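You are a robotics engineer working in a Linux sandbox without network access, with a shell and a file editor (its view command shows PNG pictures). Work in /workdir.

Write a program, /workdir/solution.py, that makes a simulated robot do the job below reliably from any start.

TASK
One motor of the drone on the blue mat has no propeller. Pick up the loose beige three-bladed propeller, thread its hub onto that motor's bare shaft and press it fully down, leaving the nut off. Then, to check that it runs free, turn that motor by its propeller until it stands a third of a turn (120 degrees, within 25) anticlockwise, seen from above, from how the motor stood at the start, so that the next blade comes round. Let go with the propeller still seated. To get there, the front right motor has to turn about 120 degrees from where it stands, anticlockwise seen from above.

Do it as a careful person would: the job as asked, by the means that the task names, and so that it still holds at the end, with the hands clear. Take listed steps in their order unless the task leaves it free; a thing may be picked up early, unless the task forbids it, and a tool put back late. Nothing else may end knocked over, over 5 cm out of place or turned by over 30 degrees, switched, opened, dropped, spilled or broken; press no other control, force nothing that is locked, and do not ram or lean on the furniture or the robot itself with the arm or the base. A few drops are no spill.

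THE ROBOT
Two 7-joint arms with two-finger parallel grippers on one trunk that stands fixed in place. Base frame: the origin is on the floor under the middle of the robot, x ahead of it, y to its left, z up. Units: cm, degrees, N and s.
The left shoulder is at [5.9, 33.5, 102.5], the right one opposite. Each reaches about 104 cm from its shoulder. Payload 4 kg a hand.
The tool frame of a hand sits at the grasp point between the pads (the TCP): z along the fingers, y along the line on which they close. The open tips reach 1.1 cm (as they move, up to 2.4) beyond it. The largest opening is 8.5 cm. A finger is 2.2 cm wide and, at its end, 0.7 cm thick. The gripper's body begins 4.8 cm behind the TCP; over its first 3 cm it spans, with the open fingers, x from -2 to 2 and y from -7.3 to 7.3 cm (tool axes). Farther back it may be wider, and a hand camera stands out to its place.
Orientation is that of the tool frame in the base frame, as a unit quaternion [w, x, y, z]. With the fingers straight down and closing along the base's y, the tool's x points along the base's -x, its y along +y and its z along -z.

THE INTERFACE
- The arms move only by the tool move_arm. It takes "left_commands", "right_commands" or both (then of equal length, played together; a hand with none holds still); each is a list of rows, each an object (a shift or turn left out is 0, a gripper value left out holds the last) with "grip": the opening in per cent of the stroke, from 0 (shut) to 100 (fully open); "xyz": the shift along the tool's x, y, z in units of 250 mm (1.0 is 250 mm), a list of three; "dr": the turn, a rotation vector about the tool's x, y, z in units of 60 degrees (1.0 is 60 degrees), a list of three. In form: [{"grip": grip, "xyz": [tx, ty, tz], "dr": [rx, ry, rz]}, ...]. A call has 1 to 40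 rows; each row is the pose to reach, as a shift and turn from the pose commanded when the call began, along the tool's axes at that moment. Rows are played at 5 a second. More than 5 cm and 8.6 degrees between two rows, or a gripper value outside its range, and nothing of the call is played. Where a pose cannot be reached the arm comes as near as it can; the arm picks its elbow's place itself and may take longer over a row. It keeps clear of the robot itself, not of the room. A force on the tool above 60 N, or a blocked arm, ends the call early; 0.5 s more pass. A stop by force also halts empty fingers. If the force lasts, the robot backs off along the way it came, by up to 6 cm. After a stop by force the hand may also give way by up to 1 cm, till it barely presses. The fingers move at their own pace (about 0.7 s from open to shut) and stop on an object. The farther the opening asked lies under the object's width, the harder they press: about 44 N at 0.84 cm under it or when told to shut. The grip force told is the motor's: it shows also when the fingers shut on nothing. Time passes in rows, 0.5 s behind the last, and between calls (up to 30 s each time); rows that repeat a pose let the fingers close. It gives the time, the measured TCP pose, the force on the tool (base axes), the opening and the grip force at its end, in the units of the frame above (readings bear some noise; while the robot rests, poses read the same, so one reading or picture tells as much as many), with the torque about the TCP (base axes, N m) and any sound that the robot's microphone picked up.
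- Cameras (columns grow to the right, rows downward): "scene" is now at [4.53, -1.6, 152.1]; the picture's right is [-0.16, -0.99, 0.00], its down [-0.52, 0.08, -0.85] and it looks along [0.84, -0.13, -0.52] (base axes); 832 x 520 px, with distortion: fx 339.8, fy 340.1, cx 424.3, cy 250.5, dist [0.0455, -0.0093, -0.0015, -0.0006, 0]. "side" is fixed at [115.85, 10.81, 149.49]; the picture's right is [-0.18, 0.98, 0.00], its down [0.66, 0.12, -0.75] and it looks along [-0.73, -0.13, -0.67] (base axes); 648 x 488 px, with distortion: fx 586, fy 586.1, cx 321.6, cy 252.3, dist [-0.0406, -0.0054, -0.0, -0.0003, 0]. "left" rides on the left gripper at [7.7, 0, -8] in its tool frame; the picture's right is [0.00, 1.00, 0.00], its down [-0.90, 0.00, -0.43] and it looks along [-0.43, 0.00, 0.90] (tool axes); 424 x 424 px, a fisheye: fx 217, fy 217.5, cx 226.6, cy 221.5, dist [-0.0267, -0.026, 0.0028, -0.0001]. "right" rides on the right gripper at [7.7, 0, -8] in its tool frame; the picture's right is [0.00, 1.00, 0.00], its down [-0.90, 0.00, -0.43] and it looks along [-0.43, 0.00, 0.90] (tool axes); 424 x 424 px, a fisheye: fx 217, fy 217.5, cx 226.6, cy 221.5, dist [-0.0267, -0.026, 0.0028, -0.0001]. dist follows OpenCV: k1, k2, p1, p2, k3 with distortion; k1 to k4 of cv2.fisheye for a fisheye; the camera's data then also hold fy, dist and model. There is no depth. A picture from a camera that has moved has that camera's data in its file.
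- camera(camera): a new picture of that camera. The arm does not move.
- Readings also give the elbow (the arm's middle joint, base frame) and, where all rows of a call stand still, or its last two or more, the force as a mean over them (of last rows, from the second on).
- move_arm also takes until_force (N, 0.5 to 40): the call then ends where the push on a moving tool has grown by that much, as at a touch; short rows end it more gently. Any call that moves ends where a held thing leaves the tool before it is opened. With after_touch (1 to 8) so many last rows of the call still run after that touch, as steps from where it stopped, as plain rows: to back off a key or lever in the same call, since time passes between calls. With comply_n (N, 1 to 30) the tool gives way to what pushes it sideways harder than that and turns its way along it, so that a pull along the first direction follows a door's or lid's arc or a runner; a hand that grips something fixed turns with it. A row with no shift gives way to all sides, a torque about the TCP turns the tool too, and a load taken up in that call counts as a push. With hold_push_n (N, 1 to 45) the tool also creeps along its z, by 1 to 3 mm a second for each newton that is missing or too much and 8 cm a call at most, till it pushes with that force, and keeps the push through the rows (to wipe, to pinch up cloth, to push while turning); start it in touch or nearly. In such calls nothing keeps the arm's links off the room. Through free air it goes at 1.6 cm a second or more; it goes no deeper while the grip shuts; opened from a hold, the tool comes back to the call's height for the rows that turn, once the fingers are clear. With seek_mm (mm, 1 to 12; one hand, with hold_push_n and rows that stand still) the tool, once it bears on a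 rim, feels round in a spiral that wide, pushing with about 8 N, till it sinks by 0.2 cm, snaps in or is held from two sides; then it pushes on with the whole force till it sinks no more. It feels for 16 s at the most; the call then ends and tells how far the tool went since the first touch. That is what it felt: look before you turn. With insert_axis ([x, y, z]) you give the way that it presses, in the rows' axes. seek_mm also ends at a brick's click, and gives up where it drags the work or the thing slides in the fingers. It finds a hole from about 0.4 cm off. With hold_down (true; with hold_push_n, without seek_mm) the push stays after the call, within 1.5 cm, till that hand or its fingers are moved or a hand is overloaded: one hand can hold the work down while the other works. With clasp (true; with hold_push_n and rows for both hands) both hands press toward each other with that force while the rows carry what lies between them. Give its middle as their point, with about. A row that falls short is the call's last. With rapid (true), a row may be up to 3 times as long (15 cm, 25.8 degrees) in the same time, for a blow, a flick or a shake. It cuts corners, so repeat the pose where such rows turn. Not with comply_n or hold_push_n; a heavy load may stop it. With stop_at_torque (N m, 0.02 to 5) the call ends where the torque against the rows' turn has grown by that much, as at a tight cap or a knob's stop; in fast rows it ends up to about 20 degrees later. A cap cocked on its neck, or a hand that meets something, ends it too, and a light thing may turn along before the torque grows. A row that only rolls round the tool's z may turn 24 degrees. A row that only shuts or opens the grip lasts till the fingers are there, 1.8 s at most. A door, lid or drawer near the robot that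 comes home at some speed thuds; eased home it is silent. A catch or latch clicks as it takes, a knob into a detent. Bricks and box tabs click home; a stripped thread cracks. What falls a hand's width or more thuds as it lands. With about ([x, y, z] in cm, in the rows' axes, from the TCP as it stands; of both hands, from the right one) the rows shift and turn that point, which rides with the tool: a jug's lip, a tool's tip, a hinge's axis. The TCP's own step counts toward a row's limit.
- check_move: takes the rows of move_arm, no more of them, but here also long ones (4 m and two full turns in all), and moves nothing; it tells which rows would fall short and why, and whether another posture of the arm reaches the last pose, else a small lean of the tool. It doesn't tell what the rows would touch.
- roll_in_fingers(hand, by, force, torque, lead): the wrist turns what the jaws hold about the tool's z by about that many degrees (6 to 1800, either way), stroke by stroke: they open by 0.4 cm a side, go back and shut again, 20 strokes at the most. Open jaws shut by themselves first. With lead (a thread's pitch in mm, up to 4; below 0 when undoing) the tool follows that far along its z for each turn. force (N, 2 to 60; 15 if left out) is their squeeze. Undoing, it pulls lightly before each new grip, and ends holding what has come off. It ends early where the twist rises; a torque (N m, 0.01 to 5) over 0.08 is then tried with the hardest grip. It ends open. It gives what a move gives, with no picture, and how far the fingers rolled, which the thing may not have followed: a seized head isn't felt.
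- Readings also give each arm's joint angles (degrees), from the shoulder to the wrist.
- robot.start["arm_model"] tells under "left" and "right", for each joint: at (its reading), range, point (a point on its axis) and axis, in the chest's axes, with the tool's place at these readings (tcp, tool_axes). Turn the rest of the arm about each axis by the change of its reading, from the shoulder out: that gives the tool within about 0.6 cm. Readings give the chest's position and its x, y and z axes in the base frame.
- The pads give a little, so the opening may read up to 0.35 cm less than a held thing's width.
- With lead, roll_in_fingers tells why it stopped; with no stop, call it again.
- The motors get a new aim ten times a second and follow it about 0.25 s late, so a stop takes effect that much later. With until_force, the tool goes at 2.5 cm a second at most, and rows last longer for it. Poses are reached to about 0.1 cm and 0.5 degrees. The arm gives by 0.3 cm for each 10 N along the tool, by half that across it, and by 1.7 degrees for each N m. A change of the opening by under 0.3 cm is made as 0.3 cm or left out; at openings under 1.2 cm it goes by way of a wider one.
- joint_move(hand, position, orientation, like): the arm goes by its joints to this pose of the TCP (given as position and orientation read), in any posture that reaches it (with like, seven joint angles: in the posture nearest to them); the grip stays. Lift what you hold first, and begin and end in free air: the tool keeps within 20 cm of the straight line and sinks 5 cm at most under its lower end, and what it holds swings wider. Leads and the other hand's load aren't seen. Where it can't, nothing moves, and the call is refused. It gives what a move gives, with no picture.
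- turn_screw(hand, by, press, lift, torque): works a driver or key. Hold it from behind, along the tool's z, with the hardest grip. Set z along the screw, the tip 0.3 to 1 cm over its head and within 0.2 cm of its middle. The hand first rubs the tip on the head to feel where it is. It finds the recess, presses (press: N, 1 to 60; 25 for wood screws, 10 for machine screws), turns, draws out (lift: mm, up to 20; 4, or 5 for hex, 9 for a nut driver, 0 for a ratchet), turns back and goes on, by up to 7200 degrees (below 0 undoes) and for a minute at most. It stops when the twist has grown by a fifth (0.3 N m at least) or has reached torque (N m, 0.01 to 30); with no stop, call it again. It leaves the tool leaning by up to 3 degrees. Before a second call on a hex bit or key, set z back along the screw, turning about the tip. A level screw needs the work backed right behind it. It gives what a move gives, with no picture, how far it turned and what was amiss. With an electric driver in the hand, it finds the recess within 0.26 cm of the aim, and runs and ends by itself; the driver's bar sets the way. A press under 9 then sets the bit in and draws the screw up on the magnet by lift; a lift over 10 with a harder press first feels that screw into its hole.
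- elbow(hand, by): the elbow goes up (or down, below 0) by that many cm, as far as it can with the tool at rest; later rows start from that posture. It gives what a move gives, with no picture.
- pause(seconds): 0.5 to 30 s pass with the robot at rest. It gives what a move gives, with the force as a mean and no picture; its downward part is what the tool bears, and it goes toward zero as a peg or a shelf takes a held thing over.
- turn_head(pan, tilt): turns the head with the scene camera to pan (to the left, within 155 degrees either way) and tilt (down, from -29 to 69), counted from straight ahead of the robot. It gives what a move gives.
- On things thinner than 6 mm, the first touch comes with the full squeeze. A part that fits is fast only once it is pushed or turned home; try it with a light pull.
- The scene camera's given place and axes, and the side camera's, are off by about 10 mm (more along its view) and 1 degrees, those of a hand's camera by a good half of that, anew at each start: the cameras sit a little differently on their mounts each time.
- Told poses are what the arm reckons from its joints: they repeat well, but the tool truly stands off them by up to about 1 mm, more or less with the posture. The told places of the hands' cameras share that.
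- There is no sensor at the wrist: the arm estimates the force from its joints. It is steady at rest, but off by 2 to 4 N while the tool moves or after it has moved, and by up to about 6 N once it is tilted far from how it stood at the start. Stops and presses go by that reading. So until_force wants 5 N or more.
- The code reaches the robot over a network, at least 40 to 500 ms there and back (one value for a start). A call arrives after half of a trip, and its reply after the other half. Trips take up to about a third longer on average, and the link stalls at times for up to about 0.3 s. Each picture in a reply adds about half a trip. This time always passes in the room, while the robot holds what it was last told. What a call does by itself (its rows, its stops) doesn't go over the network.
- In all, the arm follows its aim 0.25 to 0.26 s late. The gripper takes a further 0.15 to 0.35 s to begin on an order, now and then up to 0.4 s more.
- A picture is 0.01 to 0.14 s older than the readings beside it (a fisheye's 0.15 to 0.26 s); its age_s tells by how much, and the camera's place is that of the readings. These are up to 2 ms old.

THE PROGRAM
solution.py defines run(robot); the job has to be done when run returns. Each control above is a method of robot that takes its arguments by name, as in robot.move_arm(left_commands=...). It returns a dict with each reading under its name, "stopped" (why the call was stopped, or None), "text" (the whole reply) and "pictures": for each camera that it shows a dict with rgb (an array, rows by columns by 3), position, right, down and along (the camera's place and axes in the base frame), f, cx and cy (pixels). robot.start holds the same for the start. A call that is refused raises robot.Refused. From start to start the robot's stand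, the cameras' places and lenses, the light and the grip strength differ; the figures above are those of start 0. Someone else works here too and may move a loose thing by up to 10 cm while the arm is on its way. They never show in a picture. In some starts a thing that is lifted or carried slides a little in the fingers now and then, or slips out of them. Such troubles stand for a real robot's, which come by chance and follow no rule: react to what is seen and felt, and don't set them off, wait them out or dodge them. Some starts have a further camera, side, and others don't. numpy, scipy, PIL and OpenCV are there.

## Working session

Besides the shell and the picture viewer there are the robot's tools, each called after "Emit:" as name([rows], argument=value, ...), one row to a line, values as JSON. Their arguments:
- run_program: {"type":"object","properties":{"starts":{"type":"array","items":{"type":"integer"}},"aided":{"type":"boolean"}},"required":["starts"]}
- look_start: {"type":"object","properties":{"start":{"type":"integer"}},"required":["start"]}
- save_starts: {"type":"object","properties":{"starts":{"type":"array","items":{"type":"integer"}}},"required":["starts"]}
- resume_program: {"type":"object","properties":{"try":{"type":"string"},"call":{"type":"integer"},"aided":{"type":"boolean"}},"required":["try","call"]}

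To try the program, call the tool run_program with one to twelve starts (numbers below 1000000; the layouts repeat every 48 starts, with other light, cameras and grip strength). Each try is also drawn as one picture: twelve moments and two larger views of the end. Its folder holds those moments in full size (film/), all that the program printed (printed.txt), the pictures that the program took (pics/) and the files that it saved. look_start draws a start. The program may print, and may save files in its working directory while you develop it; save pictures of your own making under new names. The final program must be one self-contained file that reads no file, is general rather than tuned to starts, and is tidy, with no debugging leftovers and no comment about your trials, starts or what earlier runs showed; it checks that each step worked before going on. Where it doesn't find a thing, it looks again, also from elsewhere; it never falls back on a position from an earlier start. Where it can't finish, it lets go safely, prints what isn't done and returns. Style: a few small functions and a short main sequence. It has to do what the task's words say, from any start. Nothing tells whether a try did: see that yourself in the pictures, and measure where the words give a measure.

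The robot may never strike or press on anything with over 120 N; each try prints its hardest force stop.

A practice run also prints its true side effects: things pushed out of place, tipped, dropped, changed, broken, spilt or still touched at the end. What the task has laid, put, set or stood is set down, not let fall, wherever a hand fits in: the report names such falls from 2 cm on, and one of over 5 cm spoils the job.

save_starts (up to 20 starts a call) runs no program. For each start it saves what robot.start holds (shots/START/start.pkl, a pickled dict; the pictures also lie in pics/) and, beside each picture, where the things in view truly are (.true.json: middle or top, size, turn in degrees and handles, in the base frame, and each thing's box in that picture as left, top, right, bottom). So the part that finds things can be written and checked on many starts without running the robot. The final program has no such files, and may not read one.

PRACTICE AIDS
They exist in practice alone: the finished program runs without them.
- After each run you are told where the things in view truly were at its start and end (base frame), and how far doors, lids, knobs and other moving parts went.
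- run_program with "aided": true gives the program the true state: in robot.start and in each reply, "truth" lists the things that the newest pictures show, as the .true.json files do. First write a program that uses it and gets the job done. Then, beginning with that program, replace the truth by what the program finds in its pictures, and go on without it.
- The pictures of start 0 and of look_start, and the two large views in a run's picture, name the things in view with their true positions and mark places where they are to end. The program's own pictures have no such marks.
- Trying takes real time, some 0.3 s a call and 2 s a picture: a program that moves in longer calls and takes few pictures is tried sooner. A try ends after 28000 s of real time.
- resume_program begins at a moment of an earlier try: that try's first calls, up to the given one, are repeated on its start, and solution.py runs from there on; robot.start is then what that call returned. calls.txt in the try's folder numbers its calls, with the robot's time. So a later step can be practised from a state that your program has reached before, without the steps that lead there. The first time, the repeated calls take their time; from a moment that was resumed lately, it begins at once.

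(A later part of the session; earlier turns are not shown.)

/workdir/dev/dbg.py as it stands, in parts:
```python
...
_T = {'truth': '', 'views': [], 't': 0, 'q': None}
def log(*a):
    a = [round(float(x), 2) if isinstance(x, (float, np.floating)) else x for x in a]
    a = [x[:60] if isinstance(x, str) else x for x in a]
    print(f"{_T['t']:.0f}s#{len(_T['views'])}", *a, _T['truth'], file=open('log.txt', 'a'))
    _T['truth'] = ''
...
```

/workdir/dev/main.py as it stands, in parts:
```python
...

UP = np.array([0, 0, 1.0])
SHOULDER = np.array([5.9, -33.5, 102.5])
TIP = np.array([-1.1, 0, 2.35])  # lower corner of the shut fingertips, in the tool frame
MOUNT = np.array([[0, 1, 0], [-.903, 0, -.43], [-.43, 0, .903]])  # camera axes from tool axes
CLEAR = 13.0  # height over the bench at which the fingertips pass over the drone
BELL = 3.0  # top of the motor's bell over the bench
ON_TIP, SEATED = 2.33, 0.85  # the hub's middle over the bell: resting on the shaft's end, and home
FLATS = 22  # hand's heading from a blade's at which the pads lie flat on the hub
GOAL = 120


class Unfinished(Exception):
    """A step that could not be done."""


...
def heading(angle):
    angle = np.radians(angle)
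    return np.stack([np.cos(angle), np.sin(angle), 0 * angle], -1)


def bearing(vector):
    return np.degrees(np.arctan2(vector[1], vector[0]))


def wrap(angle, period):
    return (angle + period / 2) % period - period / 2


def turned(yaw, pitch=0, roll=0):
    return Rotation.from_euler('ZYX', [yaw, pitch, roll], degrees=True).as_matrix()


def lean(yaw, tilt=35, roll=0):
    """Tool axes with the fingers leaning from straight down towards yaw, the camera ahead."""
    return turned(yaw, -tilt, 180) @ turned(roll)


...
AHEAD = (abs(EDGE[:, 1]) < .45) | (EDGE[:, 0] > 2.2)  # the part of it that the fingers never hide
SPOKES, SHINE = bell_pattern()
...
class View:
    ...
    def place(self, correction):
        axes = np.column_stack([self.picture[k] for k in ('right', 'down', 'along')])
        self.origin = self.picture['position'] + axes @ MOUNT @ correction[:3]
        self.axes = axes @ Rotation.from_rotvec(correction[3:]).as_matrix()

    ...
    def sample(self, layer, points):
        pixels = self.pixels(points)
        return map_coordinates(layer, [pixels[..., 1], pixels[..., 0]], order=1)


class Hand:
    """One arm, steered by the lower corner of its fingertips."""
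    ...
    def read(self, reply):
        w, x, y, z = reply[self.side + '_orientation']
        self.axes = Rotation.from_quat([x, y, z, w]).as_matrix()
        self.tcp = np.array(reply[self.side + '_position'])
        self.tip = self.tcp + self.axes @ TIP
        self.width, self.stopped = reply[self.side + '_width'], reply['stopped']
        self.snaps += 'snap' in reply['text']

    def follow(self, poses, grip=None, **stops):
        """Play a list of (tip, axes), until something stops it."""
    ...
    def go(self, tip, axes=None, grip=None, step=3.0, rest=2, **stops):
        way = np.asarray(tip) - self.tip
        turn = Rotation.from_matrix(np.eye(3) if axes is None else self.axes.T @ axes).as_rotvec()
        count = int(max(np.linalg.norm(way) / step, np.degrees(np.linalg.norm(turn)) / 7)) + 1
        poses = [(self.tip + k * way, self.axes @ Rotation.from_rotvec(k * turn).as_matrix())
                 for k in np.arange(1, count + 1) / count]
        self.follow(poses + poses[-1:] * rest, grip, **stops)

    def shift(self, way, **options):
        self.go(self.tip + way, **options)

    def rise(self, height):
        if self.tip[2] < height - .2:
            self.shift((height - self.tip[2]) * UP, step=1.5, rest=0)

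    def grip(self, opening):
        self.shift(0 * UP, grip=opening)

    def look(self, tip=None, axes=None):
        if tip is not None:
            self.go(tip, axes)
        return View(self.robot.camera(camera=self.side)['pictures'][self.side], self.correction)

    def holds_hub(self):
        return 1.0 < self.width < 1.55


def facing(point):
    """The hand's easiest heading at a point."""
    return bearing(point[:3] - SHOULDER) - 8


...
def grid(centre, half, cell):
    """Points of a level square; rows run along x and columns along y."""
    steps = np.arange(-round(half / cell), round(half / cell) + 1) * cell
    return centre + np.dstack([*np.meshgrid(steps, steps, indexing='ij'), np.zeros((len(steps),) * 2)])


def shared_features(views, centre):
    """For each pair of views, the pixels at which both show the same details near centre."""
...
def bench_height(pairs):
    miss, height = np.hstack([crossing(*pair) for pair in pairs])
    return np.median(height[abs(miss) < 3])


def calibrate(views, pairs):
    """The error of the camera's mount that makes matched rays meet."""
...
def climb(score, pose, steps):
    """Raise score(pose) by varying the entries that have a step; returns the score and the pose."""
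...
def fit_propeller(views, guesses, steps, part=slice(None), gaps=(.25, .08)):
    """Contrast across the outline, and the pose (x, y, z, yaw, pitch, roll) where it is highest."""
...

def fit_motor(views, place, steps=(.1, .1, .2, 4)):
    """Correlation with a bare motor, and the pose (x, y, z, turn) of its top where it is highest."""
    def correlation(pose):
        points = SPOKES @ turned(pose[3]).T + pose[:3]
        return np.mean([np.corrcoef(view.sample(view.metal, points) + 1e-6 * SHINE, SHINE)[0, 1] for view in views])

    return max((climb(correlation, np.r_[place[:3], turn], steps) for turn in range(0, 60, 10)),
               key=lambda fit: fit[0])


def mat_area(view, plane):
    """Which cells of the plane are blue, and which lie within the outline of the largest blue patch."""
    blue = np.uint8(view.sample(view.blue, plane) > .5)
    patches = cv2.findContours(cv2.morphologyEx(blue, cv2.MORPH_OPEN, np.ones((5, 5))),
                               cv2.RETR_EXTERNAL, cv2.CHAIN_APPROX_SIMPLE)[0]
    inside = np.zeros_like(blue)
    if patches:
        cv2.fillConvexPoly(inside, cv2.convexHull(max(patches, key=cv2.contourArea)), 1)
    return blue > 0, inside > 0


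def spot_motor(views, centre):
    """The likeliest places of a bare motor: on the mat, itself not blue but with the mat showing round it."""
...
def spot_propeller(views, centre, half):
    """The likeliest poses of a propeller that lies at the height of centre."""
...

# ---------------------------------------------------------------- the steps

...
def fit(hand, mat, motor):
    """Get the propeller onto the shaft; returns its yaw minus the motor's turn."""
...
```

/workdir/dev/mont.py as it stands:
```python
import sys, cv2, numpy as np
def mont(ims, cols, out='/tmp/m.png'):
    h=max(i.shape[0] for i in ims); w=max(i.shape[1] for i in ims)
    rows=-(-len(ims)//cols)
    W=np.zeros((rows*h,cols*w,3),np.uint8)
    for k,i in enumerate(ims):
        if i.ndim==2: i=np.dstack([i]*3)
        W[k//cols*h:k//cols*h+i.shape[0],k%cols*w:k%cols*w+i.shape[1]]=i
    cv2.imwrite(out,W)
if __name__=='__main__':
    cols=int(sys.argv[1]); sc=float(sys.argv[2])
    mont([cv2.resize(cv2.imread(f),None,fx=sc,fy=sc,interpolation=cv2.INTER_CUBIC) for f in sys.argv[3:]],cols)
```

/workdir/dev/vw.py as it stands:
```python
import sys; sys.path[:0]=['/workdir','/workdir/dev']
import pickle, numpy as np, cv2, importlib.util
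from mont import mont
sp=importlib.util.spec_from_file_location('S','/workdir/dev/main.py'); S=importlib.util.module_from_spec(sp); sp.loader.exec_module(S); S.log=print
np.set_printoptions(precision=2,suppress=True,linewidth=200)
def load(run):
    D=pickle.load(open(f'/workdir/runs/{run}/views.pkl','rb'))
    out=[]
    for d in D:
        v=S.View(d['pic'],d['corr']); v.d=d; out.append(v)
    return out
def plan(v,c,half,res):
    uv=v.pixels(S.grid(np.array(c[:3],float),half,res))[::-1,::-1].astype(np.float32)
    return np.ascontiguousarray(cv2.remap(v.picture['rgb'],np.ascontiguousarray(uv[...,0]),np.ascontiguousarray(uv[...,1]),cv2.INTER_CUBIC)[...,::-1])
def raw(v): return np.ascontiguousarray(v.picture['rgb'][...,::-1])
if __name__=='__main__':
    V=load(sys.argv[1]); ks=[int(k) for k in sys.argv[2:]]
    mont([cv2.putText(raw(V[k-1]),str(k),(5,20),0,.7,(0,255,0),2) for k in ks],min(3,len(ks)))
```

```bash
cd /workdir; python3 - <<'E'
s=open('dev/main.py').read()
def swap(a,b,new):
    global s
    s=s[:s.index(a)]+new+(s[s.index(b):] if b else '')
swap('UP = np.array','class Unfinished','''UP = np.array([0, 0, 1.0])
SHOULDER = np.array([5.9, -33.5, 102.5])
TIP = np.array([-1.1, 0, 2.35])  # lower corner of the shut fingertips, in the tool frame
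MOUNT = np.array([[0, 1, 0], [-.903, 0, -.43], [-.43, 0, .903]])  # camera axes from tool axes
TILT = 35  # lean of the hand at which its camera is straight over the fingertips
CLEAR = 13.0  # height over the bench at which the fingertips pass over the drone
BELL = 3.0  # top of the motor's bell over the bench
ON_TIP, SEATED = 2.3, 0.8  # the hub over the bell: resting on the shaft's end, and home
FLATS = 22  # the hand's heading from a blade's at which the pads lie flat on the hub
GOAL = 120


''')
s=s.replace("def lean(yaw, tilt=35, roll=0):","def lean(yaw, tilt=TILT, roll=0):")
s=s.replace('''def facing(point):''','''class Motor:
    """The middle of the bare motor's top, and how far it has turned since it was first seen."""

    def __init__(self, pose):
        self.top, self.spokes, self.turn, self.lost = pose[:3], pose[3], 0.0, False

    def note(self, pose, expected=0.0):
        """Take in a new sighting. The spokes repeat, so the turn nearest to the expected one is counted."""
        if np.linalg.norm(pose[:2] - self.top[:2]) < 1:
            expected += wrap(pose[3] - self.spokes - expected, 60)
        self.top, self.spokes, self.turn, self.lost = pose[:3], pose[3], self.turn + expected, False


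def facing(point):''')
swap('def fit_motor','def mat_area','''def spoke_match(view, pose, cover=None):
    """Correlation with a motor's top at (x, y, z, turn), leaving out what a propeller at cover hides."""
    points = SPOKES @ turned(pose[3]).T + pose[:3]
    shown = np.ones(len(points), bool)
    if cover is not None:
        above = points + (view.origin - points) * SEATED / (view.origin[2] - pose[2]) - cover[:3]
        r, side = np.linalg.norm(above[:, :2], axis=1), np.radians(wrap(bearing(above.T) - cover[3], 120))
        shown = (r > .8) & (abs(r * np.sin(side)) > .5) & (np.linalg.norm(SPOKES, axis=1) < 1.12)
    return np.corrcoef(view.sample(view.metal, points[shown]) + 1e-6 * SHINE[shown], SHINE[shown])[0, 1]


def fit_motor(views, place, steps=(.1, .1, .2, 4), cover=None):
    """The best match with a motor's top near place, and its pose."""
    def match(pose):
        return np.mean([spoke_match(view, pose, cover) for view in views])

    return max((climb(match, np.r_[place, turn], steps) for turn in range(0, 60, 10)), key=lambda fit: fit[0])


''')
swap('# ---------------------------------------------------------------- the steps',None,'''# ---------------------------------------------------------------- finding things

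def find_mat(hand):
    """The middle of the blue mat, at the height of the bench."""
    hand.go([48, -18, 106], lean(90, 0), rest=0)
    for across in (-8, 12, -28):
        views = [hand.look([60, across + side, 104], lean(20, 28)) for side in (7, -7)]
        below = hand.tip + [18, 7, -24]
        pairs = shared_features(views, below)
        if pairs:
            plane = grid(np.r_[below[:2], bench_height(pairs)], 45, .3)
            inside = mat_area(views[1], plane)[1]
            if inside.sum() * .3 ** 2 > 300:
                return plane[inside].mean(0)
    raise Unfinished('the blue mat was not found')


def survey(hand, mat):
    """Look at the mat from varied poses to calibrate the camera; returns the views and the bench's height."""
    yaw = facing(mat) + 10
    over = mat + turned(yaw) @ [-11, 5, CLEAR]
    poses = [([0, 0, 2], 0, 35, 50), ([-3, 0, 2], 0, 35, -50), ([-4, 0, 0], 0, 22, 0),
             ([4, 0, 0], 0, 45, 0), ([0, -4, 0], -35, 38, 0), ([0, 4, 0], 35, 38, 0)]
    for higher in (0, 3):
        views = [hand.look(over + way + higher * UP, lean(yaw + turn, tilt, roll)) for way, turn, tilt, roll in poses]
        pairs = shared_features(views, over - CLEAR * UP)
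        if len(pairs) > 5:
            correction, miss = calibrate(views, pairs)
            log('calib', correction[:3], np.degrees(correction[3:]), miss, sum(len(p[1]) for p in pairs), bench_height(pairs))
            if miss < .6:
                hand.correction = correction
                return views, bench_height(pairs)
    raise Unfinished('the hand camera could not be calibrated')


def measure_motor(hand, place):
    """The bare motor's pose (or None) from two close views, between the blades of a held propeller."""
    yaw = facing(place)
    views = [hand.look(place + 3.5 * UP - 4.2 * heading(yaw - FLATS + gap), lean(yaw)) for gap in (60, -60)]
    score, pose = fit_motor(views, place)
    log('motor', score, pose)
    return pose if score > .4 else None, views[-1]


def find_motor(hand, mat, views=()):
    """The pose of the bare motor, confirmed from close by."""
    for aside in ([-8, 8], [-8, -8], [2, 0], [-12, 0]):
        if not views:
            hand.rise(mat[2] + CLEAR)
            views = [hand.look(mat + [aside[0], aside[1] + side, CLEAR], lean(facing(mat))) for side in (-4, 4)]
        for guess in spot_motor(views, mat):
            hand.rise(mat[2] + CLEAR)
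            hand.go(np.r_[guess[:2], mat[2] + CLEAR], lean(facing(guess)), grip=20, rest=0)
            hand.go(guess[:3] + 4 * UP, step=1.5, rest=0)
            pose, _ = measure_motor(hand, guess[:3])
            if pose is not None:
                return pose
        views = ()
    raise Unfinished('the bare motor was not found')


def find_propeller(hand, bench):
    """The pose of the loose propeller; those on the motors stand higher."""
    hand.rise(bench + CLEAR)
    here = hand.tip
    for aside in ([-10, 4], [-16, 16], [-16, -12], [2, 10], [0, -6]):
        over = here + [*aside, 0]
        over[0] = max(over[0], 55)
        views = [hand.look(over + [0, side, 0], lean(facing(over))) for side in (-4, 4)]
        for guess in spot_propeller(views, np.r_[over[:2], bench], 28):
            score, pose = fit_propeller(views, [guess], [.2, .2, .4, 3, 5, 5], gaps=(.4, .15))
            log('prop', guess[:4], score, pose)
            if score > 25 and pose[2] < bench + 2.7:
                return pose
    raise Unfinished('the loose propeller was not found')


def hub_in_hand(hand, view):
    """The held hub, from the fingertips in tool axes, and the hand's tilt that levels it; None if it sits badly."""
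    yaw = bearing(hand.axes[:, 2])
    guesses = [np.r_[hand.tip + .25 * UP - .2 * heading(yaw), yaw - turn, pitch, 0]
               for turn in (5, FLATS, 35) for pitch in (-8, 8)]
    score, pose = fit_propeller([view], guesses, [.15, .15, 0, 3, 3, 0], AHEAD)
    log('in hand', hand.width, score, turned(-yaw) @ (pose[:3] - hand.tip), pose[3] - yaw, pose[4])
    if score > 22 and abs(pose[4]) < 18 and np.linalg.norm(pose[:3] - hand.tip) < 1:
        return hand.axes.T @ (pose[:3] - hand.tip), TILT + pose[4] - np.clip(pose[4], -3, 3)
    return None


def check_seat(hand, motor, expected_yaw=None, expected_turn=0):
    """The yaw of the propeller if it sits level on the motor, else None. Brings the motor's turn up to date."""
    hand.rise(motor.top[2] + 4)
    hand.grip(70)
    yaw = facing(motor.top)
    for back in (-2.5, -5):
        views = [hand.look(motor.top + turned(yaw) @ [back, side, 4.5], lean(yaw)) for side in (-2, 3)]
        for guess in spot_propeller(views, motor.top + SEATED * UP, 8)[:1]:
            score, pose = fit_propeller(views, [guess], [.15, .15, .3, 3, 3, 3])
            match, seen = fit_motor(views, np.r_[pose[:2], motor.top[2]], (0, 0, 0, 4), pose)
            log('on motor', score, pose[:3] - motor.top, pose[3:], match, seen[3])
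            if score > 15 and match > .3 and 0 < pose[2] - motor.top[2] < ON_TIP - .4 and abs(pose[4:]).max() < 10:
                ahead = 0 if expected_yaw is None else wrap(pose[3] - expected_yaw, 120)
                motor.note(seen, expected_turn + ahead)
                return pose[3]
    return None


def away_from_drone(view, motor):
    """The heading from the motor in which the most of the mat shows."""
    ring = heading(np.arange(0, 360, 5))
    blue = sum(view.sample(view.blue, motor.top - BELL * UP + r * ring) for r in range(3, 8))
    return bearing(blue @ ring)


# ---------------------------------------------------------------- the steps

def pick(hand, pose):
    """Take the hub between the fingertips, astride one blade. Tells whether it is held."""
    yaw = facing(pose) + wrap(pose[3] + FLATS - facing(pose), 120)
    hand.go(np.r_[pose[:2], hand.tip[2]], lean(yaw), grip=50, rest=0)
    views = [hand.look(pose[:3] + turned(yaw) @ way, lean(yaw)) for way in ([-1, 3, 7], [-1, -3, 7], [-1, 0, 4])]
    pose = np.r_[pose[:3], Rotation.from_matrix(
        turned(*pose[3:]) @ turned(yaw - FLATS - pose[3])).as_euler('ZYX', degrees=True)]
    score, pose = fit_propeller(views, [pose], [.15, .15, .3, 3, 3, 3])
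    still_there, pose = fit_propeller(views[-1:], [pose], [.03, .03, 0, .5, 0, 0], gaps=(.08,))
    log('close', score, still_there, pose)
    if min(score, still_there) < 22:
        return False
    frame = turned(*pose[3:]) @ turned(FLATS)
    axes, ahead, up = frame @ lean(0), frame[:, 0], frame[:, 2]
    hand.go(pose[:3] + .5 * ahead + 1.0 * up, axes, grip=19)
    hand.go(pose[:3] + .5 * ahead - 1.1 * up, axes, step=.08, rest=0, until_force=5)
    pinch = pose[:3] + max((hand.tip - pose[:3]) @ up + .22, -.4) * up
    log('touch', hand.tip - pose[:3], hand.tip[2], hand.stopped)
    hand.go(pinch + .5 * ahead, axes, rest=1)
    hand.go(pinch - .1 * ahead, axes, step=.08, rest=1)
    hand.grip(0)
    log('gripped', hand.width, hand.tip - pose[:3])
    return hand.holds_hub()


def lower_hub(hand, hub, tilt, target):
    """Bring the hub over target, on the bell's top, and lower it till it touches. Tells whether it slid on."""
    def height():
        return (hand.tip + hand.axes @ hub - target)[2]

    axes, hover = lean(facing(target), tilt), ON_TIP + .4
    hand.go(target + (hover + .6) * UP - axes @ hub, axes)
    errors = []  # log
    for _ in range(9):
        # The joints stick in small sideways steps, so each correction ends with a run downwards.
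        error = target + hover * UP - hand.tip - hand.axes @ hub
        errors.append(error[:2])  # log
        if not hand.holds_hub() or (np.linalg.norm(error[:2]) < .035 and abs(error[2]) < .2):
            break
        hand.follow([(hand.tip + error * [.6, .6, 1] + rise * UP, hand.axes) for rise in (.4, .8, .8, .6, .4, .2, .1, 0)])
    for force in (5, 8):
        if hand.holds_hub() and (force == 5 or ON_TIP - .7 < height() < ON_TIP - .35 or height() > ON_TIP + .3):
            hand.shift((SEATED + .25 - height()) * UP, step=.06, rest=0, until_force=force)
    log('lowered', np.int32(100 * np.array(errors)).tolist(), hand.tip + hand.axes @ hub - target, hand.width, hand.stopped)
    return height() < ON_TIP - .7


def thread(hand, motor):
    """Feel for the shaft with the held hub, round the place where it is seen. Tells whether it slid on."""
    offsets = [0 * UP] * 2 + [r * heading(a) for r in (.08, .16) for a in (180, 0, 240, 60, 300, 120)]
    for offset in offsets:
        hand.rise(motor.top[2] + 3.5)
        if not hand.holds_hub():
            return False
        pose, view = measure_motor(hand, motor.top)
        motor.lost = pose is None and hand.holds_hub()
        held = hub_in_hand(hand, view) if pose is not None and hand.holds_hub() else None
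        if held is None:
            return False
        motor.note(pose)
        if lower_hub(hand, *held, motor.top + offset - .04 * heading(facing(motor.top))):
            return True
    return False


def release(hand):
    hand.grip(22)
    hand.shift(.3 * heading(bearing(hand.axes[:, 2])), rest=0)
    hand.shift(2.5 * UP, step=.8, rest=0)


def set_down(hand, place):
    """Put what the fingers hold back on the bench, and let go."""
    if hand.width > .1 and hand.squeezing:
        hand.rise(place[2] + 7)
        hand.go(np.r_[place[:2], hand.tip[2]], lean(facing(place)), rest=0)
        hand.go(place[:3] + 1.5 * UP, step=1.5, rest=0, until_force=6)
        hand.go(place[:3] - .8 * UP, step=.1, rest=0, until_force=5)
        hand.shift(.1 * UP, rest=0)
    release(hand)


def mount(hand, mat, motor):
    """Fetch the propeller and thread it onto the shaft, again if it is lost on the way. Returns its yaw there."""
    home = None
    for _ in range(7):
        if motor.lost:
            motor.note(find_motor(hand, mat))
        pose = find_propeller(hand, mat[2])
        home = pose if home is None else home
        if pick(hand, pose) and thread(hand, motor):
            release(hand)
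        else:
            set_down(hand, home)
        if np.linalg.norm(hand.tip[:2] - motor.top[:2]) < 3:
            yaw = check_seat(hand, motor)
            if yaw is not None:
                return yaw
    raise Unfinished('the propeller did not go onto the shaft')


def press(hand, motor):
    """Push on the hub on both sides of the shaft, harder each time, until it snaps home."""
    for force in (12, 18, 26):
        hand.go(motor.top + 2.8 * UP, lean(facing(motor.top)), grip=10)
        hand.go(motor.top + 1.5 * UP, step=.3, until_force=8)
        hand.shift(-3 * UP, step=.08, rest=0, until_force=force)
        down = hand.tip[2] - motor.top[2] < SEATED + .6
        log('pressed', hand.tip - motor.top, hand.width, hand.stopped, hand.snaps)
        # The fingers open before they lift, lest they have closed on the shaft.
        hand.follow([(hand.tip + rise * UP, hand.axes) for rise in (.1, .2, .3, .3, .3, .3)], grip=24)
        hand.rise(motor.top[2] + 2.8)
        if down and hand.snaps:
            return
    if not down:
        raise Unfinished('the hub did not go fully down')


def push_blade(hand, motor, yaw, by, side):
    """Sweep with a fingertip the blade whose way lies most towards side."""
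    way, axes = np.sign(by), lean(facing(motor.top))
    angles = np.linspace(yaw - 45 * way, yaw + by - 17 * way, int(abs(by) / 4) + 8)
    angles += side + wrap(angles.mean() - side, 120) - angles.mean()
    arc = motor.top + 4 * heading(angles) + .15 * UP
    hand.go(arc[0] + 3.2 * UP, axes, grip=0)
    hand.go(arc[0], axes, step=.8, rest=0, until_force=6)
    if not hand.stopped:
        hand.follow([(tip, axes) for tip in [*arc, *arc[:-5:-1]]], until_force=10)
    log('pushed', angles[0], by, hand.stopped)


def turn(hand, motor, yaw):
    """Turn the motor by its propeller, last seen at yaw, until it stands at the goal."""
    by = 0
    for _ in range(6):
        yaw = check_seat(hand, motor, yaw + by, by)
        if yaw is None:
            raise Unfinished('the propeller is not seated')
        by = GOAL - motor.turn
        log('to go', by)
        if abs(by) < 9:
            return
        push_blade(hand, motor, yaw, by, away_from_drone(hand.look(), motor))
    raise Unfinished('the motor did not follow its propeller')


def run(robot):
    hand, undone = Hand(robot, 'right'), ['threading the propeller', 'pressing it down', 'turning the motor']
    try:
        Hand(robot, 'left').go([38, 38, 112], rest=0)
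        mat = find_mat(hand)
        views, mat[2] = survey(hand, mat)
        motor = Motor(find_motor(hand, mat, views))
        yaw = mount(hand, mat, motor)
        undone.pop(0)
        press(hand, motor)
        undone.pop(0)
        turn(hand, motor, yaw)
        print(f'Done: the propeller is seated and the motor has turned by {motor.turn:.0f} degrees.')
    except (Unfinished, robot.Refused) as reason:
        print(f'Not done: {", ".join(undone)} ({reason}).')
    hand.shift(10 * UP)
''')
s=s.replace("""        self.snaps += 'snap' in reply['text']
""","""        self.squeezing = reply[self.side + '_finger_force'] > 5
        self.snaps += 'snap' in reply['text']
""")
open('dev/main.py','w').write(s)
E
cat > dev/trouble.py <<'E'

# ---- injected troubles (development only)
import os as _os
_seed = int(round(sum(1000 * abs(x) for x in [0])))
_pick, _thread, _find, _measure, _follow = pick, thread, find_propeller, measure_motor, Hand.follow
_S = {'picks': 0}
def pick(hand, pose):
    ok = _pick(hand, pose); _S['picks'] += 1
    rng = np.random.default_rng(int(abs(hand.correction[0]) * 1e7))
    if ok and _S['picks'] == 1 and MODE == 'move':
        a = rng.uniform(0, 360); to = pose[:3] + rng.uniform(6, 10) * heading(a); yaw = facing(to) + rng.uniform(-60, 60)
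        hand.rise(84.5); hand.go(np.r_[to[:2], 84.5], lean(yaw)); hand.go(to + 1.2 * UP, until_force=6); hand.go(to - .8 * UP, step=.1, rest=0, until_force=5); hand.shift(.1 * UP)
        log('MOVED', to, yaw - 22, hand.tip[2]); release(hand)
        _S['home'] = to
        return False
    if ok and _S['picks'] == 1 and MODE == 'drop':
        f = rng.choice([.3, .6, .8, .9, 1.0]); m = np.array(_T['m0']) + [0, 0, 4] + rng.uniform(-2.5, 2.5, 3) * [1, 1, 0]
        hand.rise(87); hand.go(hand.tip + f * (m - hand.tip), lean(facing(m)), rest=0); hand.grip(22); hand.grip(0); hand.look(); log('DROPPED', f, hand.tip - m, hand.tip)
    return ok
E
(cat dev/main.py dev/dbg.py; echo "MODE='drop'"; cat dev/trouble.py) > solution.py; python3 -c "import solution"
```

```text
(no output)
```

Emit:
run_program(starts=[101,202,303,404,505,606], aided=true)

```text
start 101: the program ran to its end; ended at 293 s after 219 calls; force stops 0; side effects: none; picture: runs/021_start101/film.png
truly, at the start (base frame, cm): front right motor middle [80.3, -8.0, 83.1], turned to -0.0 degrees (shut 0.0, open 360.0); propeller middle [67.3, 4.5, 80.4], turned -90.0 degrees; brass insert middle [74.5, 12.0, 82.2], slid to 0.0 (shut 0.0, open 0.5); printed camera mount middle [74.5, 12.0, 81.2], turned -90.0 degrees; circuit board middle [75.0, 19.0, 80.6], turned -90.0 degrees
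truly, at the end (base frame, cm): front right motor middle [80.2, -8.0, 83.1], turned to 0.0 degrees (shut 0.0, open 360.0); propeller middle [84.1, -10.7, 81.9], turned -120.0 degrees; front battery strap middle [89.1, -17.3, 86.5], turned to -0.1 degrees (shut -12.0, open 35.0); racing drone middle [86.8, -17.2, 85.3], turned 117.0 degrees; rear battery strap middle [91.6, -16.7, 86.5], turned to 0.0 degrees (shut -12.0, open 35.0); propeller nut middle [93.8, -8.3, 84.8], turned -90.0 degrees; propeller middle [94.7, -7.6, 84.2], turned -90.0 degrees; rear right motor middle [93.8, -8.3, 83.1], turned to -0.0 degrees (shut 0.0, open 360.0); silicone work mat middle [89.7, -17.5, 80.8], turned -90.0 degrees; propeller nut middle [79.8, -26.1, 84.8], turned -90.0 degrees; propeller middle [79.6, -27.5, 84.2], turned -90.0 degrees; front left motor middle [79.8, -26.1, 83.1], turned to -0.0 degrees (shut 0.0, open 360.0); propeller nut middle [98.6, -4.2, 81.0], turned -90.0 degrees; propeller nut middle [93.4, -26.4, 84.8], turned -90.0 degrees; propeller middle [92.7, -25.6, 84.2], turned -90.0 degrees; rear left motor middle [93.4, -26.4, 83.1], turned to 0.0 degrees (shut 0.0, open 360.0)
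truly, parts that move: front right motor turns from 0 (shut) to 360 (open) degrees: -0 at the start, -0 to -0 on the way, 0 at the end; brass insert slides from 0 (shut) to 5 (open) mm: 0 at the start, 0 to 0 on the way, 0 at the end; front left motor turns from 0 (shut) to 360 (open) degrees: -0 at the start, -0 to -0 on the way, -0 at the end; solder reel turns from 0 (shut) to 360 (open) degrees: -0 at the start, -0 to -0 on the way, -0 at the end; front battery strap turns from -12 (shut) to 35 (open) degrees: -0 at the start, -0.1 to -0 on the way, -0.1 at the end; rear battery strap turns from -12 (shut) to 35 (open) degrees: 0 at the start, 0 to 0 on the way, 0 at the end; rear right motor turns from 0 (shut) to 360 (open) degrees: -0 at the start, -0 to -0 on the way, -0 at the end; rear left motor turns from 0 (shut) to 360 (open) degrees: -0 at the start, -0 to -0 on the way, 0 at the end
Not done: threading the propeller, pressing it down, turning the motor (the propeller did not go onto the shaft).

start 202: the program ran to its end; ended at 198 s after 109 calls; force stops 0; side effects: none; picture: runs/021_start202/film.png
truly, at the start (base frame, cm): front right motor middle [80.3, -8.0, 83.1], turned to -0.0 degrees (shut 0.0, open 360.0); propeller middle [67.3, 4.5, 80.4], turned -90.0 degrees; printed camera mount middle [74.5, 12.0, 81.2], turned -90.0 degrees; circuit board middle [75.0, 19.0, 80.6], turned -90.0 degrees; circuit board middle [75.0, 24.0, 80.6], turned -82.0 degrees
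truly, at the end (base frame, cm): front right motor middle [80.1, -8.1, 83.1], turned to 119.9 degrees (shut 0.0, open 360.0); propeller middle [80.0, -6.8, 84.2], turned 14.0 degrees; front battery strap middle [89.0, -17.3, 86.5], turned to -0.1 degrees (shut -12.0, open 35.0); rear battery strap middle [91.6, -16.7, 86.5], turned to 0.0 degrees (shut -12.0, open 35.0); racing drone middle [86.8, -17.3, 85.3], turned 117.0 degrees; propeller middle [94.6, -7.6, 84.2], turned -90.0 degrees; rear right motor middle [93.7, -8.4, 83.1], turned to 0.0 degrees (shut 0.0, open 360.0); solder reel middle [84.5, 12.0, 84.3], turned to -0.0 degrees (shut 0.0, open 360.0); propeller nut middle [79.8, -26.2, 84.8], turned -90.0 degrees; propeller middle [79.6, -27.6, 84.2], turned -90.0 degrees; printed camera mount middle [74.5, 12.0, 81.2], turned -90.0 degrees; solder dispenser middle [83.6, 12.0, 82.9], turned -90.0 degrees; front left motor middle [79.8, -26.2, 83.1], turned to 0.0 degrees (shut 0.0, open 360.0); silicone work mat middle [89.7, -17.5, 80.8], turned -90.0 degrees; propeller nut middle [93.4, -26.5, 84.8], turned -90.0 degrees; propeller middle [92.6, -25.6, 84.2], turned -90.0 degrees
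truly, parts that move: front right motor turns from 0 (shut) to 360 (open) degrees: -0 at the start, -13 to 119.9 on the way, 119.9 at the end; front left motor turns from 0 (shut) to 360 (open) degrees: -0 at the start, -0 to -0 on the way, 0 at the end; solder reel turns from 0 (shut) to 360 (open) degrees: -0 at the start, -0 to -0 on the way, -0 at the end; front battery strap turns from -12 (shut) to 35 (open) degrees: -0 at the start, -0.1 to -0 on the way, -0.1 at the end; rear battery strap turns from -12 (shut) to 35 (open) degrees: 0 at the start, 0 to 0 on the way, 0 at the end; rear right motor turns from 0 (shut) to 360 (open) degrees: -0 at the start, -0 to -0 on the way, 0 at the end; rear left motor turns from 0 (shut) to 360 (open) degrees: -0 at the start, -0 to -0 on the way, 0 at the end; inner screw box lid turns from 0 (shut) to 150 (open) degrees: -0 at the start, -0 to -0 on the way, -0 at the end
Done: the propeller is seated and the motor has turned by 121 degrees.

start 303: the program ran to its end; ended at 174 s after 105 calls; force stops 0; side effects: none; picture: runs/021_start303/film.png
truly, at the start (base frame, cm): front right motor middle [80.3, -8.0, 83.1], turned to -0.0 degrees (shut 0.0, open 360.0); propeller nut middle [79.8, -26.1, 84.8], turned -90.0 degrees; propeller middle [79.6, -27.5, 84.2], turned -90.0 degrees; front left motor middle [79.8, -26.1, 83.1], turned to -0.0 degrees (shut 0.0, open 360.0)
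truly, at the end (base frame, cm): front right motor middle [80.2, -8.0, 83.1], turned to 115.9 degrees (shut 0.0, open 360.0); propeller middle [80.2, -6.6, 84.2], turned 11.0 degrees; front battery strap middle [89.1, -17.3, 86.5], turned to -0.1 degrees (shut -12.0, open 35.0); rear battery strap middle [91.6, -16.7, 86.5], turned to 0.0 degrees (shut -12.0, open 35.0); racing drone middle [86.8, -17.2, 85.3], turned 117.0 degrees; propeller nut middle [93.8, -8.3, 84.8], turned -90.0 degrees; propeller middle [94.7, -7.6, 84.2], turned -90.0 degrees; rear right motor middle [93.8, -8.3, 83.1], turned to -0.0 degrees (shut 0.0, open 360.0); solder reel middle [84.5, 12.0, 84.3], turned to -0.0 degrees (shut 0.0, open 360.0); propeller nut middle [79.8, -26.1, 84.8], turned -90.0 degrees; propeller middle [79.6, -27.5, 84.2], turned -90.0 degrees; printed camera mount middle [74.5, 12.0, 81.2], turned -90.0 degrees; front left motor middle [79.8, -26.1, 83.1], turned to 0.0 degrees (shut 0.0, open 360.0); solder dispenser middle [83.6, 12.0, 82.9], turned -90.0 degrees; silicone work mat middle [89.7, -17.5, 80.8], turned -90.0 degrees; propeller nut middle [93.4, -26.4, 84.8], turned -90.0 degrees
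truly, parts that move: front right motor turns from 0 (shut) to 360 (open) degrees: -0 at the start, -0.1 to 115.9 on the way, 115.9 at the end; front left motor turns from 0 (shut) to 360 (open) degrees: -0 at the start, -0 to -0 on the way, 0 at the end; solder reel turns from 0 (shut) to 360 (open) degrees: -0 at the start, -0 to -0 on the way, -0 at the end; front battery strap turns from -12 (shut) to 35 (open) degrees: -0 at the start, -0.1 to -0 on the way, -0.1 at the end; rear battery strap turns from -12 (shut) to 35 (open) degrees: 0 at the start, 0 to 0 on the way, 0 at the end; rear right motor turns from 0 (shut) to 360 (open) degrees: -0 at the start, -0 to -0 on the way, -0 at the end; rear left motor turns from 0 (shut) to 360 (open) degrees: -0 at the start, -0 to -0 on the way, -0 at the end; inner screw box lid turns from 0 (shut) to 150 (open) degrees: -0 at the start, -0 to -0 on the way, -0 at the end
Done: the propeller is seated and the motor has turned by 116 degrees.

start 404: the program ran to its end; ended at 201 s after 133 calls; force stops 0; side effects: none; picture: runs/021_start404/film.png
truly, at the start (base frame, cm): front right motor middle [80.3, -8.0, 83.1], turned to -0.0 degrees (shut 0.0, open 360.0); propeller middle [67.3, 4.5, 80.4], turned -90.0 degrees; propeller nut middle [79.8, -26.1, 84.8], turned -90.0 degrees; brass insert middle [74.5, 12.0, 82.2], slid to 0.0 (shut 0.0, open 0.5); propeller middle [79.6, -27.5, 84.2], turned -90.0 degrees; printed camera mount middle [74.5, 12.0, 81.2], turned -90.0 degrees; front left motor middle [79.8, -26.1, 83.1], turned to -0.0 degrees (shut 0.0, open 360.0); circuit board middle [75.0, 19.0, 80.6], turned -90.0 degrees; circuit board middle [75.0, 24.0, 80.6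], turned -82.0 degrees
truly, at the end (base frame, cm): front right motor middle [80.3, -8.0, 83.1], turned to 113.9 degrees (shut 0.0, open 360.0); propeller middle [80.2, -6.6, 84.2], turned 12.0 degrees; front battery strap middle [89.1, -17.3, 86.5], turned to -0.1 degrees (shut -12.0, open 35.0); rear battery strap middle [91.7, -16.7, 86.5], turned to 0.0 degrees (shut -12.0, open 35.0); racing drone middle [86.8, -17.2, 85.3], turned 117.0 degrees; propeller middle [94.7, -7.6, 84.2], turned -90.0 degrees; rear right motor middle [93.9, -8.4, 83.1], turned to -0.0 degrees (shut 0.0, open 360.0); solder reel middle [84.5, 12.0, 84.3], turned to -0.0 degrees (shut 0.0, open 360.0); brass insert middle [74.5, 12.0, 82.2], slid to 0.0 (shut 0.0, open 0.5); propeller nut middle [79.8, -26.1, 84.8], turned -90.0 degrees; propeller middle [79.6, -27.5, 84.2], turned -90.0 degrees; printed camera mount middle [74.5, 12.0, 81.2], turned -90.0 degrees; front left motor middle [79.8, -26.1, 83.1], turned to -0.0 degrees (shut 0.0, open 360.0); solder dispenser middle [83.6, 12.0, 82.9], turned -90.0 degrees; silicone work mat middle [89.7, -17.5, 80.8], turned -90.0 degrees; propeller nut middle [93.4, -26.4, 84.8], turned -90.0 degrees
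truly, parts that move: front right motor turns from 0 (shut) to 360 (open) degrees: -0 at the start, -0.4 to 113.9 on the way, 113.9 at the end; brass insert slides from 0 (shut) to 5 (open) mm: 0 at the start, 0 to 0 on the way, 0 at the end; front left motor turns from 0 (shut) to 360 (open) degrees: -0 at the start, -0 to -0 on the way, -0 at the end; solder reel turns from 0 (shut) to 360 (open) degrees: -0 at the start, -0 to -0 on the way, -0 at the end; front battery strap turns from -12 (shut) to 35 (open) degrees: -0 at the start, -0.1 to -0 on the way, -0.1 at the end; rear battery strap turns from -12 (shut) to 35 (open) degrees: 0 at the start, 0 to 0 on the way, 0 at the end; rear right motor turns from 0 (shut) to 360 (open) degrees: -0 at the start, -0 to -0 on the way, -0 at the end; rear left motor turns from 0 (shut) to 360 (open) degrees: -0 at the start, -0 to -0 on the way, -0 at the end
Done: the propeller is seated and the motor has turned by 114 degrees.

start 505: the program ran to its end; ended at 168 s after 106 calls; force stops 0; side effects: none; picture: runs/021_start505/film.png
truly, at the start (base frame, cm): front right motor middle [80.3, -8.0, 83.1], turned to -0.0 degrees (shut 0.0, open 360.0); propeller middle [67.3, 4.5, 80.4], turned -90.0 degrees
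truly, at the end (base frame, cm): front right motor middle [80.2, -8.0, 83.1], turned to 117.9 degrees (shut 0.0, open 360.0); propeller middle [80.1, -6.6, 84.2], turned 15.0 degrees; front battery strap middle [89.1, -17.3, 86.5], turned to -0.1 degrees (shut -12.0, open 35.0); rear battery strap middle [91.6, -16.7, 86.5], turned to 0.0 degrees (shut -12.0, open 35.0); racing drone middle [86.8, -17.2, 85.3], turned 117.0 degrees; propeller nut middle [93.8, -8.3, 84.8], turned -90.0 degrees; propeller middle [94.7, -7.6, 84.2], turned -90.0 degrees; rear right motor middle [93.8, -8.3, 83.1], turned to -0.0 degrees (shut 0.0, open 360.0); solder reel middle [84.5, 12.0, 84.3], turned to -0.0 degrees (shut 0.0, open 360.0); propeller nut middle [79.8, -26.1, 84.8], turned -90.0 degrees; propeller middle [79.6, -27.5, 84.2], turned -90.0 degrees; printed camera mount middle [74.5, 12.0, 81.2], turned -90.0 degrees; front left motor middle [79.8, -26.1, 83.1], turned to 0.0 degrees (shut 0.0, open 360.0); solder dispenser middle [83.6, 12.0, 82.9], turned -90.0 degrees; silicone work mat middle [89.8, -17.5, 80.8], turned -90.0 degrees; propeller nut middle [93.4, -26.4, 84.8], turned -90.0 degrees
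truly, parts that move: front right motor turns from 0 (shut) to 360 (open) degrees: -0 at the start, -2.8 to 117.9 on the way, 117.9 at the end; front left motor turns from 0 (shut) to 360 (open) degrees: -0 at the start, -0 to -0 on the way, 0 at the end; solder reel turns from 0 (shut) to 360 (open) degrees: -0 at the start, -0 to -0 on the way, -0 at the end; front battery strap turns from -12 (shut) to 35 (open) degrees: -0 at the start, -0.1 to -0 on the way, -0.1 at the end; rear battery strap turns from -12 (shut) to 35 (open) degrees: 0 at the start, 0 to 0 on the way, 0 at the end; rear right motor turns from 0 (shut) to 360 (open) degrees: -0 at the start, -0 to -0 on the way, -0 at the end; rear left motor turns from 0 (shut) to 360 (open) degrees: -0 at the start, -0 to -0 on the way, 0 at the end; inner screw box lid turns from 0 (shut) to 150 (open) degrees: -0 at the start, -0 to -0 on the way, -0 at the end
Done: the propeller is seated and the motor has turned by 118 degrees.

start 606: the program ran to its end; ended at 192 s after 109 calls; force stops 0; side effects: none; picture: runs/021_start606/film.png
truly, at the start (base frame, cm): front right motor middle [80.3, -8.0, 83.1], turned to -0.0 degrees (shut 0.0, open 360.0); propeller middle [67.3, 4.5, 80.4], turned -90.0 degrees; printed camera mount middle [74.5, 12.0, 81.2], turned -90.0 degrees; circuit board middle [75.0, 19.0, 80.6], turned -90.0 degrees
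truly, at the end (base frame, cm): front right motor middle [80.3, -8.0, 83.1], turned to 116.9 degrees (shut 0.0, open 360.0); propeller middle [80.2, -6.6, 84.2], turned 12.0 degrees; front battery strap middle [89.1, -17.3, 86.5], turned to -0.1 degrees (shut -12.0, open 35.0); rear battery strap middle [91.6, -16.7, 86.5], turned to 0.0 degrees (shut -12.0, open 35.0); racing drone middle [86.8, -17.2, 85.3], turned 117.0 degrees; propeller nut middle [93.9, -8.3, 84.8], turned -90.0 degrees; propeller middle [94.7, -7.6, 84.2], turned -90.0 degrees; rear right motor middle [93.9, -8.3, 83.1], turned to -0.0 degrees (shut 0.0, open 360.0); solder reel middle [84.5, 12.0, 84.3], turned to -0.0 degrees (shut 0.0, open 360.0); propeller nut middle [79.8, -26.1, 84.8], turned -90.0 degrees; propeller middle [79.6, -27.5, 84.2], turned -90.0 degrees; printed camera mount middle [74.5, 12.0, 81.2], turned -90.0 degrees; front left motor middle [79.8, -26.1, 83.1], turned to 0.0 degrees (shut 0.0, open 360.0); solder dispenser middle [83.6, 12.0, 82.9], turned -90.0 degrees; silicone work mat middle [89.7, -17.5, 80.8], turned -90.0 degrees; propeller nut middle [98.7, -4.2, 81.0], turned -90.0 degrees
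truly, parts that move: front right motor turns from 0 (shut) to 360 (open) degrees: -0 at the start, -0.4 to 116.9 on the way, 116.9 at the end; front left motor turns from 0 (shut) to 360 (open) degrees: -0 at the start, -0 to -0 on the way, 0 at the end; solder reel turns from 0 (shut) to 360 (open) degrees: -0 at the start, -0 to -0 on the way, -0 at the end; front battery strap turns from -12 (shut) to 35 (open) degrees: -0 at the start, -0.1 to -0 on the way, -0.1 at the end; rear battery strap turns from -12 (shut) to 35 (open) degrees: 0 at the start, 0 to 0 on the way, 0 at the end; rear right motor turns from 0 (shut) to 360 (open) degrees: -0 at the start, -0 to -0 on the way, -0 at the end; rear left motor turns from 0 (shut) to 360 (open) degrees: -0 at the start, -0 to -0 on the way, -0 at the end; brass insert slides from 0 (shut) to 5 (open) mm: 0 at the start, 0 to 0 on the way, 0 at the end
Done: the propeller is seated and the motor has turned by 117 degrees.
```

```bash
cd /workdir; echo == 101; grep -v "peak\|calib" runs/021_start101/log.txt | cut -c1-150 | head -24; for s in 202 303 404 505 606; do echo == $s; grep "DROP\|close\|gripped\|lowered\|STOP\|SHORT\|pushed" runs/021_start$s/log.txt | cut -c1-150 | tail -n +3; done; python3 dev/vw.py 021_start101 16 20 21
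```

```text
== 101
40s#10 motor 0.63 [80.2  -8.07 83.48 40.32] | T [67.3, 4.5, 80.4] y-90.0 t2 M[80.3, -8.0] -0.0
46s#12 prop [65.66  4.41 80.55  5.  ] 68.62 [65.92  4.65 80.6   2.8  -1.24  0.15] 
53s#15 close 55.95 71.14 [65.9   4.65 80.61  2.9  -0.83 -0.06] | T [67.3, 4.5, 80.4] y-90.0 t2 M[80.3, -8.0] -0.0
61s#15 touch [ 0.47  0.23 -0.55] 80.06 touch F[-1.4  0.4  1.5] 
66s#15 gripped 1.23 [-0.02  0.01 -0.33] 
73s#16 DROPPED 1.0 [-0.   -0.06 -0.08] [82.12 -9.95 87.02] | T [84.0, -10.1, 81.9] y-112.0 t26 M[80.3, -8.0] 0.0
82s#18 on motor 34.76 [ 2.69 -1.26 -1.02] [101.1   14.44  23.92] 0.23 57.16 
85s#20 on motor 32.7 [ 2.67 -1.26 -0.97] [100.77  14.19  23.1 ] 0.32 3.09 
91s#22 prop [ 84.35 -10.85  80.55 110.  ] 31.81 [ 82.82  -9.31  82.44 101.12  12.87  22.6 ] 
99s#25 close 31.01 41.13 [ 82.89  -9.35  82.32 -24.31  12.25 -23.13] | T [84.0, -10.1, 81.9] y-112.0 t26 M[80.3, -8.0] 0.0
104s#25 touch [-0.04 -0.05  1.  ] 83.32 None 
108s#25 gripped 0.0 [-0.27 -0.12  0.94] 
120s#27 on motor 33.04 [ 2.69 -1.26 -1.  ] [101.04  14.78  23.46] 0.22 56.31 
124s#29 on motor 28.25 [ 2.65 -1.24 -1.  ] [100.84  13.98  23.11] 0.33 3.06 
129s#31 prop [ 84.41 -10.67  80.55 110.  ] 29.82 [ 82.86  -9.31  82.36 101.03  13.31  22.5 ] 
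137s#34 close 28.3 33.85 [ 82.85  -9.42  82.02 -23.8   11.   -20.46] | T [84.0, -10.1, 81.9] y-112.0 t26 M[80.3, -8.0] 0.0
143s#34 touch [ 0.09 -0.11  0.48] 82.5 None 
147s#34 gripped 0.0 [-0.19 -0.13  0.59] 
158s#36 prop [ 83.68 -10.29  80.55 110.  ] 42.48 [ 82.75  -9.28  82.42 105.46  13.4   23.27] 
166s#39 close 31.38 39.28 [ 82.81  -9.36  82.23 -19.53  12.24 -22.79] | T [84.0, -10.0, 81.9] y-107.0 t26 M[80.3, -8.0] 0.0
171s#39 touch [-0.02  0.05  0.65] 82.88 None 
175s#39 gripped 0.0 [-0.24 -0.08  0.67] 
187s#41 on motor 35.58 [ 2.6  -1.22 -1.03] [105.69  14.53  23.29] 0.2 2.06 
190s#43 on motor 30.5 [ 2.57 -1.22 -1.05] [105.61  14.04  22.76] 0.28 66.25 
== 202
84s#16 DROPPED 0.9 [-1.4   1.05 -0.11] [77.53 -4.65 86.99] | T [78.7, -4.8, 81.1] y-102.0 t0 M[80.3, -8.0] -0.0
105s#21 close 34.09 39.96 [77.44 -4.33 81.2  -9.34  0.45  0.23] | T [78.7, -4.8, 81.1] y-102.0 t0 M[80.3, -8.0] -0.0
118s#21 gripped 1.2 [-0.07 -0.05 -0.22] 
140s#23 lowered [[0, 3], [-3, 1], [0, -5], [-2, -1]] [ 0.   -0.02  1.08] 1.2 None 
188s#28 pushed 48.86 131.79 None | T [81.2, -8.9, 84.2] y-119.0 t0 M[80.1, -8.1] -13.0
== 303
76s#16 DROPPED 0.3 [-9.71  8.48 -0.03] [69.97  1.07 87.07] | T [71.0, 0.5, 80.7] y-108.0 t9 M[80.3, -8.0] -0.0
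93s#21 close 50.81 53.79 [ 69.76   1.1   80.6  -15.18  -8.71  -0.54] | T [71.0, 0.5, 80.7] y-108.0 t9 M[80.3, -8.0] -0.0
106s#21 gripped 1.24 [-0.05  0.02 -0.29] 
123s#23 lowered [[-4, 10], [-1, 0]] [0.02 0.04 1.02] 1.2 None 
165s#28 pushed -48.96 111.98 None | T [81.6, -8.4, 84.2] y-97.0 t0 M[80.2, -8.0] 7.8
== 404
71s#16 DROPPED 1.0 [ 0.   -0.01  0.08] [77.89 -5.56 87.18] | T [78.8, -5.7, 82.0] y-104.0 t17 M[80.3, -8.0] -0.2
88s#21 close 45.58 50.34 [ 77.48  -5.21  81.71 -11.34 -16.65   0.32] | T [78.8, -5.7, 82.0] y-104.0 t17 M[80.3, -8.0] -0.2
101s#21 gripped 1.19 [ 0.03  0.   -0.08] 
104s#21 STOP ght hand): the held thing left the tool; the commanded pose  is now the measured one [ 77.38 -11.17  87.31] 
122s#28 close 45.34 52.99 [ 76.99 -12.49  81.35 -16.16   0.7   -1.73] | T [78.3, -13.2, 81.1] y-109.0 t1 M[80.3, -8.0] -0.2
134s#28 gripped 1.24 [-0.18 -0.02 -0.35] 
153s#30 lowered [[-4, -3], [1, -4], [-4, 8], [-1, -2]] [-0.    0.03  1.  ] 1.24 None 
193s#35 pushed -54.22 120.55 None | T [81.5, -8.5, 84.2] y-102.0 t0 M[80.3, -8.0] -0.1
== 505
73s#16 DROPPED 0.6 [-5.88  5.91 -0.06] [74.63 -4.16 87.04] | T [75.4, -4.8, 81.3] y-109.0 t9 M[80.3, -8.0] -0.0
90s#21 close 49.74 55.4 [ 74.22  -4.25  81.31 -16.65  -8.4    2.92] | T [75.4, -4.8, 81.3] y-109.0 t9 M[80.3, -8.0] -0.0
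102s#21 gripped 1.24 [ 0.04  0.04 -0.27] 
118s#23 lowered [[1, 3], [1, -1]] [-0.01  0.    1.08] 1.24 None 
159s#28 pushed -58.17 122.67 None | T [81.5, -8.6, 84.2] y-106.0 t0 M[80.2, -8.0] -2.8
== 606
80s#16 DROPPED 0.3 [-11.08   8.    -0.03] [70.58  1.2  87.07] | T [71.7, 0.5, 80.8] y-108.0 t10 M[80.3, -8.0] -0.0
100s#21 close 57.4 60.93 [ 70.31   1.11  80.44 -15.37 -10.68   0.85] | T [71.7, 0.5, 80.8] y-108.0 t10 M[80.3, -8.0] -0.0
112s#21 gripped 1.23 [-0.    0.03 -0.13] 
137s#23 lowered [[0, -2], [-5, 9], [5, -3], [-4, 0], [0, -1]] [-0.02  0.02  1.05] 1.23 None 
182s#28 pushed 62.57 119.74 None | T [81.5, -8.5, 84.2] y-105.0 t0 M[80.3, -8.0] -0.4
```

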